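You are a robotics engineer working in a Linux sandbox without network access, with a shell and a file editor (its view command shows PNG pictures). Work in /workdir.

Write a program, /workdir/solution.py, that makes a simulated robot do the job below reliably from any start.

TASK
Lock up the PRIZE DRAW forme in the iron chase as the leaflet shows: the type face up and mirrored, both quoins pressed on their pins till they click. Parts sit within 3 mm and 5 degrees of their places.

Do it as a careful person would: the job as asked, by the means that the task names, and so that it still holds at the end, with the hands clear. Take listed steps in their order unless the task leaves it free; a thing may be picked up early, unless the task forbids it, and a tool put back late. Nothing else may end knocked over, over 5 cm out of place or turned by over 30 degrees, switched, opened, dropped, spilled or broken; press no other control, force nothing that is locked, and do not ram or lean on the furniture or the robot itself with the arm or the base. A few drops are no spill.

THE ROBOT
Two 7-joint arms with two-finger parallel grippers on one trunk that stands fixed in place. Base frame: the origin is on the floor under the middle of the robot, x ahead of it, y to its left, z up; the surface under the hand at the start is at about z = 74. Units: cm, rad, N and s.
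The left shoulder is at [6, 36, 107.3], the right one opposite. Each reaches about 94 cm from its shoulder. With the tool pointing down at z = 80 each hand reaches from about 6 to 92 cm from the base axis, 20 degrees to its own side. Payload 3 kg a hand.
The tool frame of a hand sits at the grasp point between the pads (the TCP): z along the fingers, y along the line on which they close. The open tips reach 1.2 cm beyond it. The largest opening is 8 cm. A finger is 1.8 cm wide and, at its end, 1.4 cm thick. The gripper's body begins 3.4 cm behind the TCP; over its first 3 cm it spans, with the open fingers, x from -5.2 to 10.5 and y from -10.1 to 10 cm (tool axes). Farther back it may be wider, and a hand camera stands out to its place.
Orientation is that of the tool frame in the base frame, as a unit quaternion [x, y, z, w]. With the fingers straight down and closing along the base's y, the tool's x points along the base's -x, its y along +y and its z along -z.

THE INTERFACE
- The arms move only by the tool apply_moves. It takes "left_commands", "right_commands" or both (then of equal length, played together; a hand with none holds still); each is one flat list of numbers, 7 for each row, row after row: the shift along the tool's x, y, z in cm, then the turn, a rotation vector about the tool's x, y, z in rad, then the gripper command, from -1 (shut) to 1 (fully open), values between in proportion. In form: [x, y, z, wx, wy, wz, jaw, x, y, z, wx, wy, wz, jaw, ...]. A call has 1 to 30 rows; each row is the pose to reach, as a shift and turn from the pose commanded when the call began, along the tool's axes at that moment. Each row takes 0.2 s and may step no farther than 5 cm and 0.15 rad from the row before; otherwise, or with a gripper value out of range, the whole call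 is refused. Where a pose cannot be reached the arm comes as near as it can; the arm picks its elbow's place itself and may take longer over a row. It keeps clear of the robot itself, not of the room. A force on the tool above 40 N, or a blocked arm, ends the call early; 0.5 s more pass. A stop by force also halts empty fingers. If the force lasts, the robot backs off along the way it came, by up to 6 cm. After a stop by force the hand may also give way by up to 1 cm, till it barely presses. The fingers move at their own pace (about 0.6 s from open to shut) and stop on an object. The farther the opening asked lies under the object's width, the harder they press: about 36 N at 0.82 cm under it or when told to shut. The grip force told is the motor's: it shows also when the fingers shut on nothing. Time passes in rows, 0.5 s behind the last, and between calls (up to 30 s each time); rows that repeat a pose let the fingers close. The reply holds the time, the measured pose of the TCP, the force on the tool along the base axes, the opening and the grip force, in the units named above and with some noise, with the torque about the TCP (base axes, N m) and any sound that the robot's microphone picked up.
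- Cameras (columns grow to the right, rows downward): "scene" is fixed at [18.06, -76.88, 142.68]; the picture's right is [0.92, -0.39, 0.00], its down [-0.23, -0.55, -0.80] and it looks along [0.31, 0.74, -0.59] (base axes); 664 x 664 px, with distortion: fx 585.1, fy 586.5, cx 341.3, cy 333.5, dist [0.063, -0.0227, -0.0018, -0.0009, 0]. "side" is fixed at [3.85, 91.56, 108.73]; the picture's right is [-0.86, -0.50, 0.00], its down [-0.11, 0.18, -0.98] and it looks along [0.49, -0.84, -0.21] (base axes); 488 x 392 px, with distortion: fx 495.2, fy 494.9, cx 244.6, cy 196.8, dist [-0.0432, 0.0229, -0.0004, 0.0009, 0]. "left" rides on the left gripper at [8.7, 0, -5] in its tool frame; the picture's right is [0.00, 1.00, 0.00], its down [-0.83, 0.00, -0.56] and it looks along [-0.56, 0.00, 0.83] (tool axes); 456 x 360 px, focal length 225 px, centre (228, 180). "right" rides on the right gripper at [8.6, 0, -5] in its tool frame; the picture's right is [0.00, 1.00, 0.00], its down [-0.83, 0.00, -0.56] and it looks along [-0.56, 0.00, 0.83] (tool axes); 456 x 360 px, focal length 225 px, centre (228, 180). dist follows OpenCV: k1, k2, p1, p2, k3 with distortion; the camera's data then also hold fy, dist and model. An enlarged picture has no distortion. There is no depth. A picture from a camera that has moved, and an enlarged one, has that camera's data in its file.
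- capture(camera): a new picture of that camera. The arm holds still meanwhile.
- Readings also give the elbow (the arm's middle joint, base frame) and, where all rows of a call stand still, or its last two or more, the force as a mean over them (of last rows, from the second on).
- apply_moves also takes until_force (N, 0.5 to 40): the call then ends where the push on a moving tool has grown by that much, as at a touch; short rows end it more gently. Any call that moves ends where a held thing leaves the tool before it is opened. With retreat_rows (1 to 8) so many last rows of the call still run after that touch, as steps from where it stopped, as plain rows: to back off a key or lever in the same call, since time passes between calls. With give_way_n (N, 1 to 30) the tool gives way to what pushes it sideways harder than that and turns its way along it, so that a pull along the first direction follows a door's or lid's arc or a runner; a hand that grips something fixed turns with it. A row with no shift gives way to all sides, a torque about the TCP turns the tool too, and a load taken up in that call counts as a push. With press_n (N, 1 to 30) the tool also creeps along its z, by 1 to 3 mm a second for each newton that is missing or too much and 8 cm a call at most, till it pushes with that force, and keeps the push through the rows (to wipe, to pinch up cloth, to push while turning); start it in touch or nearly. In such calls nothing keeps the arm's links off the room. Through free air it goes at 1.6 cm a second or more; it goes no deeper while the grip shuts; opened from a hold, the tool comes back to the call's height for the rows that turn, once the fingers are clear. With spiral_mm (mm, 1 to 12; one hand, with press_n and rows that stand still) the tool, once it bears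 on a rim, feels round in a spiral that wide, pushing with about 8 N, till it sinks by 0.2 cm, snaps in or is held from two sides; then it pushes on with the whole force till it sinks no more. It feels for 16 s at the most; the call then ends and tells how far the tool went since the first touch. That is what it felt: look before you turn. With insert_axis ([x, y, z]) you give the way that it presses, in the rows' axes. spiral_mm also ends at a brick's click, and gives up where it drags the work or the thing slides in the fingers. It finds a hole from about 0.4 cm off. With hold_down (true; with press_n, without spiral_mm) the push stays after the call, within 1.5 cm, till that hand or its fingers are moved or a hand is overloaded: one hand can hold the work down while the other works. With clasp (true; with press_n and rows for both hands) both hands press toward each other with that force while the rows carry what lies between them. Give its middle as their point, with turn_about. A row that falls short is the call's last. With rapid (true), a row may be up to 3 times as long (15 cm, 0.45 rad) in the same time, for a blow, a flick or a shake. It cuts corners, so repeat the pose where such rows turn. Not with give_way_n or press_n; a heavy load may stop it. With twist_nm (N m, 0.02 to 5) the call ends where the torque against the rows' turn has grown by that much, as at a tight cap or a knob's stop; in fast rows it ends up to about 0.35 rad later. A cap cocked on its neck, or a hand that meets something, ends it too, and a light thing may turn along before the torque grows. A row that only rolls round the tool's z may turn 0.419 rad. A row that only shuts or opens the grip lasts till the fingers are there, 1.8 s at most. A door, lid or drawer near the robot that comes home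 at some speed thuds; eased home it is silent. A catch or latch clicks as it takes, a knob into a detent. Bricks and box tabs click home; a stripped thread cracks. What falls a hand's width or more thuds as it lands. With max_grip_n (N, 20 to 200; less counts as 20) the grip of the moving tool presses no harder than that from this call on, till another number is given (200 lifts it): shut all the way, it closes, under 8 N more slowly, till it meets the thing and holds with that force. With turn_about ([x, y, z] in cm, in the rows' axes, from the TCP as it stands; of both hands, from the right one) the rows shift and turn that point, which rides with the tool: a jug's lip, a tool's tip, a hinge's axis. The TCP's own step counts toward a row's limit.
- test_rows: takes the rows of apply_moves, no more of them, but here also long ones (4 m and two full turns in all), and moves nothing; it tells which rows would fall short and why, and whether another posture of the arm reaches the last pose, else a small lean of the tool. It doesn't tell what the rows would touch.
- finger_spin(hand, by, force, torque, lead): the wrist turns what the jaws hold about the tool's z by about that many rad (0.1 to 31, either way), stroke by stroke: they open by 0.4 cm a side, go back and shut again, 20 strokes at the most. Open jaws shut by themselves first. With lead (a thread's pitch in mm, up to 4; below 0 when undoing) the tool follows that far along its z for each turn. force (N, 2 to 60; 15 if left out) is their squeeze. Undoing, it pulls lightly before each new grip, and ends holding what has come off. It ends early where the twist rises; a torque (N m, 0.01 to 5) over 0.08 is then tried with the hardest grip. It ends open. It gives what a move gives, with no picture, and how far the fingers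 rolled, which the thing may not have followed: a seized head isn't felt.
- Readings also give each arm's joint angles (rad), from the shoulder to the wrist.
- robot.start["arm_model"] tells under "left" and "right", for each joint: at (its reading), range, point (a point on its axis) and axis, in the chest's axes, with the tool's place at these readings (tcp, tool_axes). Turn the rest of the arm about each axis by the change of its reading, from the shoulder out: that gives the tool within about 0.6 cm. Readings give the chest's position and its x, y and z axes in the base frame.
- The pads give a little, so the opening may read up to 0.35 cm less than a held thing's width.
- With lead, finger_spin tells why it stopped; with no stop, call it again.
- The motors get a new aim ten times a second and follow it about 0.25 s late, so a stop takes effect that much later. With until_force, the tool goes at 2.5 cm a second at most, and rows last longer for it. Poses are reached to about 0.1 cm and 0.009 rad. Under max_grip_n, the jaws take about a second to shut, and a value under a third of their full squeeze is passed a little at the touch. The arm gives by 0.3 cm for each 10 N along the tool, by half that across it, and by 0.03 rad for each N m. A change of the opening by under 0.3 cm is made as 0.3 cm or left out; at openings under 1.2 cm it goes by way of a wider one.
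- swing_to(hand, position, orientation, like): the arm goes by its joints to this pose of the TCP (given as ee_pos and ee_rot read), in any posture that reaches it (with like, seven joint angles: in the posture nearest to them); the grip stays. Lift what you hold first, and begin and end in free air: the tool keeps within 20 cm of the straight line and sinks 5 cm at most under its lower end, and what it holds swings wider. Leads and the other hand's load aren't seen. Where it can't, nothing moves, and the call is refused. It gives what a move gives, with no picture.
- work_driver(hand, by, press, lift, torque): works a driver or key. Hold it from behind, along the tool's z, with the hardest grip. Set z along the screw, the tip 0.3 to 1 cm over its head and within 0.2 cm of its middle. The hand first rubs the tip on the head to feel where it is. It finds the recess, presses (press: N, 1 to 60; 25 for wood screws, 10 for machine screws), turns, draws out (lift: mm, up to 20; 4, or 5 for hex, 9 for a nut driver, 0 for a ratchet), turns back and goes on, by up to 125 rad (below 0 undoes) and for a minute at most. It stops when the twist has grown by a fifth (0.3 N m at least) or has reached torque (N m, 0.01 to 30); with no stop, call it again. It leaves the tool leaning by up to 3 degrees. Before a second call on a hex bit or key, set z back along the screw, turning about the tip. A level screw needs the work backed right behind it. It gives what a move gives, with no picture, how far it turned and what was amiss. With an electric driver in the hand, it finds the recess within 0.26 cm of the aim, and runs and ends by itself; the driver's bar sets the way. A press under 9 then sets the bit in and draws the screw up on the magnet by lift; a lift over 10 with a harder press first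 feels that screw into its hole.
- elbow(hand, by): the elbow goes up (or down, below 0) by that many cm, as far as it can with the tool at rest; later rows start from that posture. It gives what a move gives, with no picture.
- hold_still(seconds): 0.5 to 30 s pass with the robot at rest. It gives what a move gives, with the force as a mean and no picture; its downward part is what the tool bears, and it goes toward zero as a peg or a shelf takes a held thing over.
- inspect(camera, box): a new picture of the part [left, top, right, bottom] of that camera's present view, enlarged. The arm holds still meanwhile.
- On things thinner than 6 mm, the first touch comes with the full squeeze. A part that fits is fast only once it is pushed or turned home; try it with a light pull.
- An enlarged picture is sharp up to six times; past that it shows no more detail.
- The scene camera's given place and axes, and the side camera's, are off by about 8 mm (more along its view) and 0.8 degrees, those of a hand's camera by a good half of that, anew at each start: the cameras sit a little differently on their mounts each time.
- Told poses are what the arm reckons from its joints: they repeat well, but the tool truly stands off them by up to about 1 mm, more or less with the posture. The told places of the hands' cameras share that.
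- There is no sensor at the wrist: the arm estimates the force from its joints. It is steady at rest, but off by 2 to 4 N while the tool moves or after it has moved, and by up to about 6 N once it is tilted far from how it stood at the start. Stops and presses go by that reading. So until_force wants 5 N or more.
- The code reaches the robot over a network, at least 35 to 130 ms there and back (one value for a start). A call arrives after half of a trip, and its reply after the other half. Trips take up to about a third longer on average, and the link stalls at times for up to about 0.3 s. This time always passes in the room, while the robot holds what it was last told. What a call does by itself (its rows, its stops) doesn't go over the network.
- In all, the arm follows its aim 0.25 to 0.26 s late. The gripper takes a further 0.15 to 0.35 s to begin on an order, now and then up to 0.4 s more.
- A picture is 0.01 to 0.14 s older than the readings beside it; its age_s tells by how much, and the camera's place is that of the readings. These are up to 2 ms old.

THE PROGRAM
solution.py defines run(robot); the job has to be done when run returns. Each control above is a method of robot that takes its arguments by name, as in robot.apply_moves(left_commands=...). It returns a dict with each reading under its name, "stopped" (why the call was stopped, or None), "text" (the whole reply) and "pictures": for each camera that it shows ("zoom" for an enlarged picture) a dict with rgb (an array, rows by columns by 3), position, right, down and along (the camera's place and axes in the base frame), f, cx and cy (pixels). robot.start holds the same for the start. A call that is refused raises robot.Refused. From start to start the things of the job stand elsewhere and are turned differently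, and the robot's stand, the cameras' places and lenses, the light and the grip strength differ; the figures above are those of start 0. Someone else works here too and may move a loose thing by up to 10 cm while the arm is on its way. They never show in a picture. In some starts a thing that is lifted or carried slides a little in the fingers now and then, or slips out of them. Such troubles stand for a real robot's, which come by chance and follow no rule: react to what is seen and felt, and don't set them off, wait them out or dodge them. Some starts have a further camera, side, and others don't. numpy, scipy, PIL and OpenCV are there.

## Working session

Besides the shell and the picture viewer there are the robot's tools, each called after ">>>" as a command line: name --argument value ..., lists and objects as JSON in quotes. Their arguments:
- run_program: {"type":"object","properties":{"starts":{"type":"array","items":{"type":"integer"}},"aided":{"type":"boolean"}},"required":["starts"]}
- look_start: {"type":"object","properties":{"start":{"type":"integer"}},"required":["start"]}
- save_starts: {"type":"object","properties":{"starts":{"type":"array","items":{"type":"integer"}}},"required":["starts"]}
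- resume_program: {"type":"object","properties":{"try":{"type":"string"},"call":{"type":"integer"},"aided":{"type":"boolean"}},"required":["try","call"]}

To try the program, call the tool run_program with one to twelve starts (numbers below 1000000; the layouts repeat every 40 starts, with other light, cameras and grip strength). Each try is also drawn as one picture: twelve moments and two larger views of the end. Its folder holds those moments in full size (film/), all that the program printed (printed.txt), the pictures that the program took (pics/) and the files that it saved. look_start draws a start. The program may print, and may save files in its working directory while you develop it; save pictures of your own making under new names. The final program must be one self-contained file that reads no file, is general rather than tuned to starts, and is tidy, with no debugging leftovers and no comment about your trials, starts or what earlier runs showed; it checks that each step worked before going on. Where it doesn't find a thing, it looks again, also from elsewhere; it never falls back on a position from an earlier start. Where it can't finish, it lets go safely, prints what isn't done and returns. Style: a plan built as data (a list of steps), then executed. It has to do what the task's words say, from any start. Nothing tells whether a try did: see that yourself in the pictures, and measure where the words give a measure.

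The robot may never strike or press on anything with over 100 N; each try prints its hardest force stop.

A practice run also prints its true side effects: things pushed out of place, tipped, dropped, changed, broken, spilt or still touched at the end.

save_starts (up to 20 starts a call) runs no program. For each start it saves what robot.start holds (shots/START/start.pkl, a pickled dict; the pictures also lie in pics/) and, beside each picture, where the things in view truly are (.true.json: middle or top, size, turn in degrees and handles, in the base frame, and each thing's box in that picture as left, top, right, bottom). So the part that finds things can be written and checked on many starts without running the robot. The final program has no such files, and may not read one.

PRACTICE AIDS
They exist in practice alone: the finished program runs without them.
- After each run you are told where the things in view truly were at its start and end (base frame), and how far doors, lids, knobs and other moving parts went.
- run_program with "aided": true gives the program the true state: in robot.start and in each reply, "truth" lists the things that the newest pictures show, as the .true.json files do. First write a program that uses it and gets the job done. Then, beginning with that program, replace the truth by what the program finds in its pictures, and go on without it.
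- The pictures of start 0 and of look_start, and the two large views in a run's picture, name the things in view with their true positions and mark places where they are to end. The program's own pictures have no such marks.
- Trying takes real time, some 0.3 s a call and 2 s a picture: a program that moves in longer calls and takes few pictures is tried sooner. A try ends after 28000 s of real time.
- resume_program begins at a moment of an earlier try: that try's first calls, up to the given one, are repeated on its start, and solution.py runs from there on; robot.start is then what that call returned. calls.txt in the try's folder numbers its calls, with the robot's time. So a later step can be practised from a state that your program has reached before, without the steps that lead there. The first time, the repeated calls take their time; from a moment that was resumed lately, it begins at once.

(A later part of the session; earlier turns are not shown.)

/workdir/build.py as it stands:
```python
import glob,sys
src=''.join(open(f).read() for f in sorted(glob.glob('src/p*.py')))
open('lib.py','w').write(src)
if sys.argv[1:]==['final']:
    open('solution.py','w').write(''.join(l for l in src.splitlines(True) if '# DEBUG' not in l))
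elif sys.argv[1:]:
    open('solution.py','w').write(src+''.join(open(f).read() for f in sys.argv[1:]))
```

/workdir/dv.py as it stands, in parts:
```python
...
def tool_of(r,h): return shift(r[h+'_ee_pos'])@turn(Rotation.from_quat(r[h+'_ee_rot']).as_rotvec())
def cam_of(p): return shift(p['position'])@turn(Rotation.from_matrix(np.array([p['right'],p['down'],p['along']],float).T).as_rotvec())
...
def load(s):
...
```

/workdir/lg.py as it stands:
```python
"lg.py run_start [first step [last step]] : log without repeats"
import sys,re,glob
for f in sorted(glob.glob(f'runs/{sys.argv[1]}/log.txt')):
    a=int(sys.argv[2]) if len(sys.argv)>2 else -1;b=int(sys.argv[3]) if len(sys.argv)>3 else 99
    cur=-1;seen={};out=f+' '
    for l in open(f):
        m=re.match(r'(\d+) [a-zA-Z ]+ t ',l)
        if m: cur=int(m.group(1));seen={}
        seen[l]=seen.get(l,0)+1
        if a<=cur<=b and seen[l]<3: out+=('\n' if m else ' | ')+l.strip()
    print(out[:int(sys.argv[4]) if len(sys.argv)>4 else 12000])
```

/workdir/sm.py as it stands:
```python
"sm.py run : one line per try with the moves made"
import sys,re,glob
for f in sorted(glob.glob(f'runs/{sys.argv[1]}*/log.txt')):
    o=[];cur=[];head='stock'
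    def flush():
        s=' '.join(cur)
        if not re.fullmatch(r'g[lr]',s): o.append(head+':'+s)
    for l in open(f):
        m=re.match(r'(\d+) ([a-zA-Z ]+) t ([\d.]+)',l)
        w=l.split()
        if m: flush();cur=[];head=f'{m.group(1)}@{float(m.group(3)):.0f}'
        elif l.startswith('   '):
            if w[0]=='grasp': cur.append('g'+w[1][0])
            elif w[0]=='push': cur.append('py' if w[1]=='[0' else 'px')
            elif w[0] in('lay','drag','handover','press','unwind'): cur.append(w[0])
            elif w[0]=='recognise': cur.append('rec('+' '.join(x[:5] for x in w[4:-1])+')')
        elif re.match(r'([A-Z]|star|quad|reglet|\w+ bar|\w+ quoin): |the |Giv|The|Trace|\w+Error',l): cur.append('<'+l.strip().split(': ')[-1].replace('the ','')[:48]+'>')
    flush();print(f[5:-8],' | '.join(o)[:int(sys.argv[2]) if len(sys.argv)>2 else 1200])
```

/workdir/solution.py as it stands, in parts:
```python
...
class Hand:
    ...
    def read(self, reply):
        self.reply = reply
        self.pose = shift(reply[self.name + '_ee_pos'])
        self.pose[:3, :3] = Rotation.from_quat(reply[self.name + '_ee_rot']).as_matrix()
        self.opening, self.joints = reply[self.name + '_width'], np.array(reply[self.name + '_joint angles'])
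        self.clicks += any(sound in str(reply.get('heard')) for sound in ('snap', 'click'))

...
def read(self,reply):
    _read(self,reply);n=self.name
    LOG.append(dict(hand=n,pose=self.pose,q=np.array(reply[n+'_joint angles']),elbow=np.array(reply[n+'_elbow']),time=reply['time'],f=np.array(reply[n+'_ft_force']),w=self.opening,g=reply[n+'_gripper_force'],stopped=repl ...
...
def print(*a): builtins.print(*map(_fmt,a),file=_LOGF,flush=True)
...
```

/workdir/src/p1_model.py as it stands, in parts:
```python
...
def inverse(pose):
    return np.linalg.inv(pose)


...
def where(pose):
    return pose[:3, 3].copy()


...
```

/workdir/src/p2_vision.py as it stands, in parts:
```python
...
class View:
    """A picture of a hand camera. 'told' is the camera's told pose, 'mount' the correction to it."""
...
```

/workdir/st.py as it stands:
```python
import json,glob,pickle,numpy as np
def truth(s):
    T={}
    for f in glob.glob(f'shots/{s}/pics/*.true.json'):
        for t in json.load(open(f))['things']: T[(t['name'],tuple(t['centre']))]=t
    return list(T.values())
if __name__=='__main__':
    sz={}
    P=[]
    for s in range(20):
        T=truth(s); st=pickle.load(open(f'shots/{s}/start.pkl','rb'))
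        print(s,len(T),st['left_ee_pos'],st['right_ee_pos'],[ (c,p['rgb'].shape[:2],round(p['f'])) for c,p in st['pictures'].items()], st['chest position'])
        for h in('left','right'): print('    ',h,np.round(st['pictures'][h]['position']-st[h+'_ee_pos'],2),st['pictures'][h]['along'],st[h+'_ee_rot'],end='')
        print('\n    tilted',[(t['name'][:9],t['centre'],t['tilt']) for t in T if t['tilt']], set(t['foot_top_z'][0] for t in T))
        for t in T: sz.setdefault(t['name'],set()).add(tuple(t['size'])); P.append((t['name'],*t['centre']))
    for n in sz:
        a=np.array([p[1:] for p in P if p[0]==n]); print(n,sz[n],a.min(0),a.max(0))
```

>>> run_program --starts '[47,52,55,58]'

```text
start 47: the program ran to its end; ended at 923 s after 522 calls; force stops 0; side effects: none; picture: runs/029_start47/film.png
truly, at the start (base frame, cm): letter p block middle [63.1, 31.5, 76.4], turned -90.0 degrees; letter r block middle [41.5, 24.3, 76.4], turned -23.0 degrees; letter i block middle [54.5, 33.0, 76.4], turned 99.0 degrees; letter z block middle [55.2, 41.0, 76.4], turned -44.0 degrees; letter e block middle [37.7, 40.3, 76.4], turned -54.0 degrees; star ornament middle [48.7, 22.3, 76.4], turned 34.0 degrees; letter d block middle [45.4, 33.2, 76.4], turned 78.0 degrees; letter r block middle [63.1, 38.5, 76.4], turned -90.0 degrees; letter a block middle [47.8, 44.2, 76.0], turned 55.0 degrees; letter w block middle [62.7, 23.8, 76.4], turned -74.0 degrees; metal quad middle [67.0, 44.2, 75.3], turned 68.0 degrees; long furniture bar middle [53.2, -15.5, 76.0], turned 0.0 degrees; long furniture bar middle [53.2, -20.3, 76.0], turned 0.0 degrees; thin reglet middle [55.7, -24.9, 76.0], turned 0.0 degrees; short furniture bar middle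 [57.6, -33.3, 76.0], turned -173.0 degrees; short furniture bar middle [39.0, -28.4, 76.0], turned -122.0 degrees
truly, at the end (base frame, cm): letter p block middle [54.2, -2.3, 76.8], turned -90.0 degrees; letter r block middle [47.8, 1.3, 76.8], turned -90.0 degrees; letter i block middle [54.2, 3.4, 76.8], turned 90.0 degrees; letter z block middle [54.2, 5.8, 76.8], turned -90.0 degrees; letter e block middle [54.2, 8.6, 76.8], turned -90.0 degrees; star ornament middle [54.2, 11.9, 76.8], turned -90.0 degrees; letter d block middle [47.8, -2.1, 76.8], turned -90.0 degrees; letter r block middle [54.2, 0.9, 76.8], turned -90.0 degrees; letter a block middle [47.8, 4.8, 76.8], turned -90.0 degrees; letter w block middle [47.8, 9.1, 76.8], turned -90.0 degrees; metal quad middle [47.8, 12.8, 76.4], turned 90.0 degrees; long furniture bar middle [44.4, 4.1, 76.4], turned 90.0 degrees; long furniture bar middle [57.6, 4.1, 76.4], turned 90.0 degrees; thin reglet middle [51.0, 5.0, 76.4], turned 90.0 degrees; short furniture bar middle [51.0, 15.0, 76.4], turned -90.0 degrees; short furniture bar middle [51.0, -4.9, 76.4], turned 90.0 degrees
done 18

start 52: the program ran to its end; ended at 1374 s after 704 calls; force stops 0; side effects: none; picture: runs/029_start52/film.png
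truly, at the start (base frame, cm): letter p block middle [78.8, 35.4, 76.4], turned 99.0 degrees; letter r block middle [56.1, 33.2, 76.4], turned 92.0 degrees; letter i block middle [47.9, 34.9, 74.9], turned -177.0 degrees; letter z block middle [66.9, 39.1, 76.4], turned -79.0 degrees; letter e block middle [50.8, 17.4, 76.4], turned 83.0 degrees; star ornament middle [79.6, 25.6, 76.4], turned -165.0 degrees; letter d block middle [62.5, 31.5, 76.4], turned -90.0 degrees; letter r block middle [78.2, 43.8, 76.1], turned 54.0 degrees; letter a block middle [59.2, 38.7, 76.4], turned 93.0 degrees; letter w block middle [70.3, 31.5, 76.4], turned -90.0 degrees; metal quad middle [51.2, 23.6, 76.0], turned 119.0 degrees; long furniture bar middle [68.2, -15.5, 76.0], turned 0.0 degrees; long furniture bar middle [68.2, -20.3, 76.0], turned 0.0 degrees; thin reglet middle [70.7, -24.9, 76.0], turned 0.0 degrees; short furniture bar middle [84.0, -32.6, 75.0], turned -6.0 degrees; short furniture bar middle [55.1, -36.4, 74.8], turned 91.0 degrees
truly, at the end (base frame, cm): letter p block middle [69.3, -2.3, 76.8], turned -90.0 degrees; letter r block middle [62.9, 1.3, 76.8], turned -90.0 degrees; letter i block middle [69.3, 3.5, 76.8], turned -90.0 degrees; letter z block middle [69.3, 5.8, 76.8], turned -90.0 degrees; letter e block middle [69.3, 8.6, 76.8], turned -90.0 degrees; star ornament middle [69.3, 12.0, 76.8], turned -90.0 degrees; letter d block middle [62.9, -2.1, 76.8], turned -90.0 degrees; letter r block middle [69.3, 0.9, 76.8], turned -90.0 degrees; letter a block middle [62.9, 4.8, 76.8], turned -90.0 degrees; letter w block middle [62.9, 9.2, 76.8], turned -90.0 degrees; metal quad middle [62.9, 12.8, 76.4], turned 90.0 degrees; long furniture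 bar middle [72.7, 4.1, 76.4], turned 90.0 degrees; long furniture bar middle [59.5, 4.1, 76.4], turned 90.0 degrees; thin reglet middle [66.1, 5.1, 76.4], turned -90.0 degrees; short furniture bar middle [66.1, -4.9, 76.4], turned 90.0 degrees; short furniture bar middle [66.1, 15.0, 76.4], turned 90.0 degrees
done 18

start 55: the program ran to its end; ended at 1270 s after 688 calls; force stops 0; side effects: none; picture: runs/029_start55/film.png
truly, at the start (base frame, cm): letter p block middle [81.4, 35.4, 76.4], turned 169.0 degrees; letter r block middle [59.7, 29.5, 76.4], turned -90.0 degrees; letter i block middle [57.1, 21.2, 76.4], turned 8.0 degrees; letter z block middle [68.3, 29.5, 76.4], turned -34.0 degrees; letter e block middle [61.7, 34.5, 76.4], turned 104.0 degrees; star ornament middle [75.3, 29.5, 76.4], turned -90.0 degrees; letter d block middle [70.7, 37.8, 76.4], turned 67.0 degrees; letter r block middle [83.1, 43.5, 76.4], turned -90.0 degrees; letter a block middle [59.7, 43.5, 76.4], turned -90.0 degrees; letter w block middle [68.0, 45.6, 76.4], turned -23.0 degrees; metal quad middle [82.3, 22.8, 76.0], turned -178.0 degrees; long furniture bar middle [73.2, -10.5, 76.0], turned 0.0 degrees; long furniture bar middle [77.9, -31.8, 74.8], turned 0.0 degrees; thin reglet middle [75.7, -19.9, 76.0], turned 0.0 degrees; short furniture bar middle [68.1, -25.3, 76.0], turned 76.0 degrees; short furniture bar middle [57.3, -20.3, 76.0], turned 163.0 degrees
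truly, at the end (base frame, cm): letter p block middle [74.2, 2.6, 76.8], turned -90.0 degrees; letter r block middle [74.3, 5.8, 76.8], turned -90.0 degrees; letter i block middle [74.3, 8.4, 76.8], turned 90.0 degrees; letter z block middle [74.3, 10.7, 76.8], turned -90.0 degrees; letter e block middle [74.3, 13.5, 76.8], turned -90.0 degrees; star ornament middle [74.3, 16.9, 76.8], turned -90.0 degrees; letter d block middle [67.9, 2.9, 76.8], turned -90.0 degrees; letter r block middle [67.9, 6.3, 76.8], turned -90.0 degrees; letter a block middle [67.9, 9.8, 76.8], turned -90.0 degrees; letter w block middle [68.0, 14.1, 76.8], turned -90.0 degrees; metal quad middle [68.0, 17.8, 76.4], turned 90.0 degrees; long furniture bar middle [77.6, 9.0, 76.4], turned -90.0 degrees; long furniture bar middle [64.5, 9.1, 76.4], turned 90.0 degrees; thin reglet middle [71.1, 10.0, 76.4], turned 90.0 degrees; short furniture bar middle [71.0, 0.1, 76.4], turned 90.0 degrees; short furniture bar middle [71.1, 20.0, 76.4], turned 90.0 degrees
done 18

start 58: the program ran to its end; ended at 1135 s after 608 calls; force stops 0; side effects: none; picture: runs/029_start58/film.png
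truly, at the start (base frame, cm): letter p block middle [60.5, 21.7, 76.4], turned 151.0 degrees; letter r block middle [58.5, 42.8, 76.4], turned -1.0 degrees; letter i block middle [51.1, 30.4, 76.4], turned 8.0 degrees; letter z block middle [64.8, 44.0, 76.1], turned -54.0 degrees; letter e block middle [49.1, 23.5, 76.4], turned -40.0 degrees; star ornament middle [44.4, 8.6, 76.0], turned 87.0 degrees; letter d block middle [75.2, 16.2, 76.4], turned -52.0 degrees; letter r block middle [71.7, 38.4, 76.4], turned 90.0 degrees; letter a block middle [49.7, 38.5, 76.4], turned -90.0 degrees; letter w block middle [59.1, 32.0, 76.4], turned -146.0 degrees; metal quad middle [66.7, 23.9, 76.0], turned 156.0 degrees; long furniture bar middle [63.2, -15.5, 76.0], turned 0.0 degrees; long furniture bar middle [76.6, -21.3, 76.0], turned 179.0 degrees; thin reglet middle [46.9, -8.1, 76.0], turned 99.0 degrees; short furniture bar middle [74.4, 0.7, 76.0], turned 158.0 degrees; short furniture bar middle [50.1, -32.0, 76.0], turned -41.0 degrees
truly, at the end (base frame, cm): letter p block middle [64.3, -2.3, 76.8], turned -90.0 degrees; letter r block middle [64.3, 0.9, 76.8], turned -90.0 degrees; letter i block middle [64.3, 3.5, 76.8], turned 90.0 degrees; letter z block middle [64.3, 5.8, 76.8], turned -90.0 degrees; letter e block middle [64.3, 8.6, 76.8], turned -90.0 degrees; star ornament middle [64.3, 12.0, 76.8], turned -90.0 degrees; letter d block middle [58.0, -2.1, 76.8], turned -90.0 degrees; letter r block middle [58.0, 1.3, 76.8], turned -90.0 degrees; letter a block middle [58.0, 4.8, 76.8], turned -90.0 degrees; letter w block middle [57.9, 9.1, 76.8], turned -90.0 degrees; metal quad middle [57.9, 12.8, 76.4], turned 90.0 degrees; long furniture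 bar middle [54.6, 4.0, 76.4], turned 90.0 degrees; long furniture bar middle [67.7, 4.1, 76.4], turned -90.0 degrees; thin reglet middle [61.1, 5.0, 76.4], turned 90.0 degrees; short furniture bar middle [61.2, -4.9, 76.4], turned 90.0 degrees; short furniture bar middle [61.1, 15.0, 76.4], turned -90.0 degrees
done 18
```

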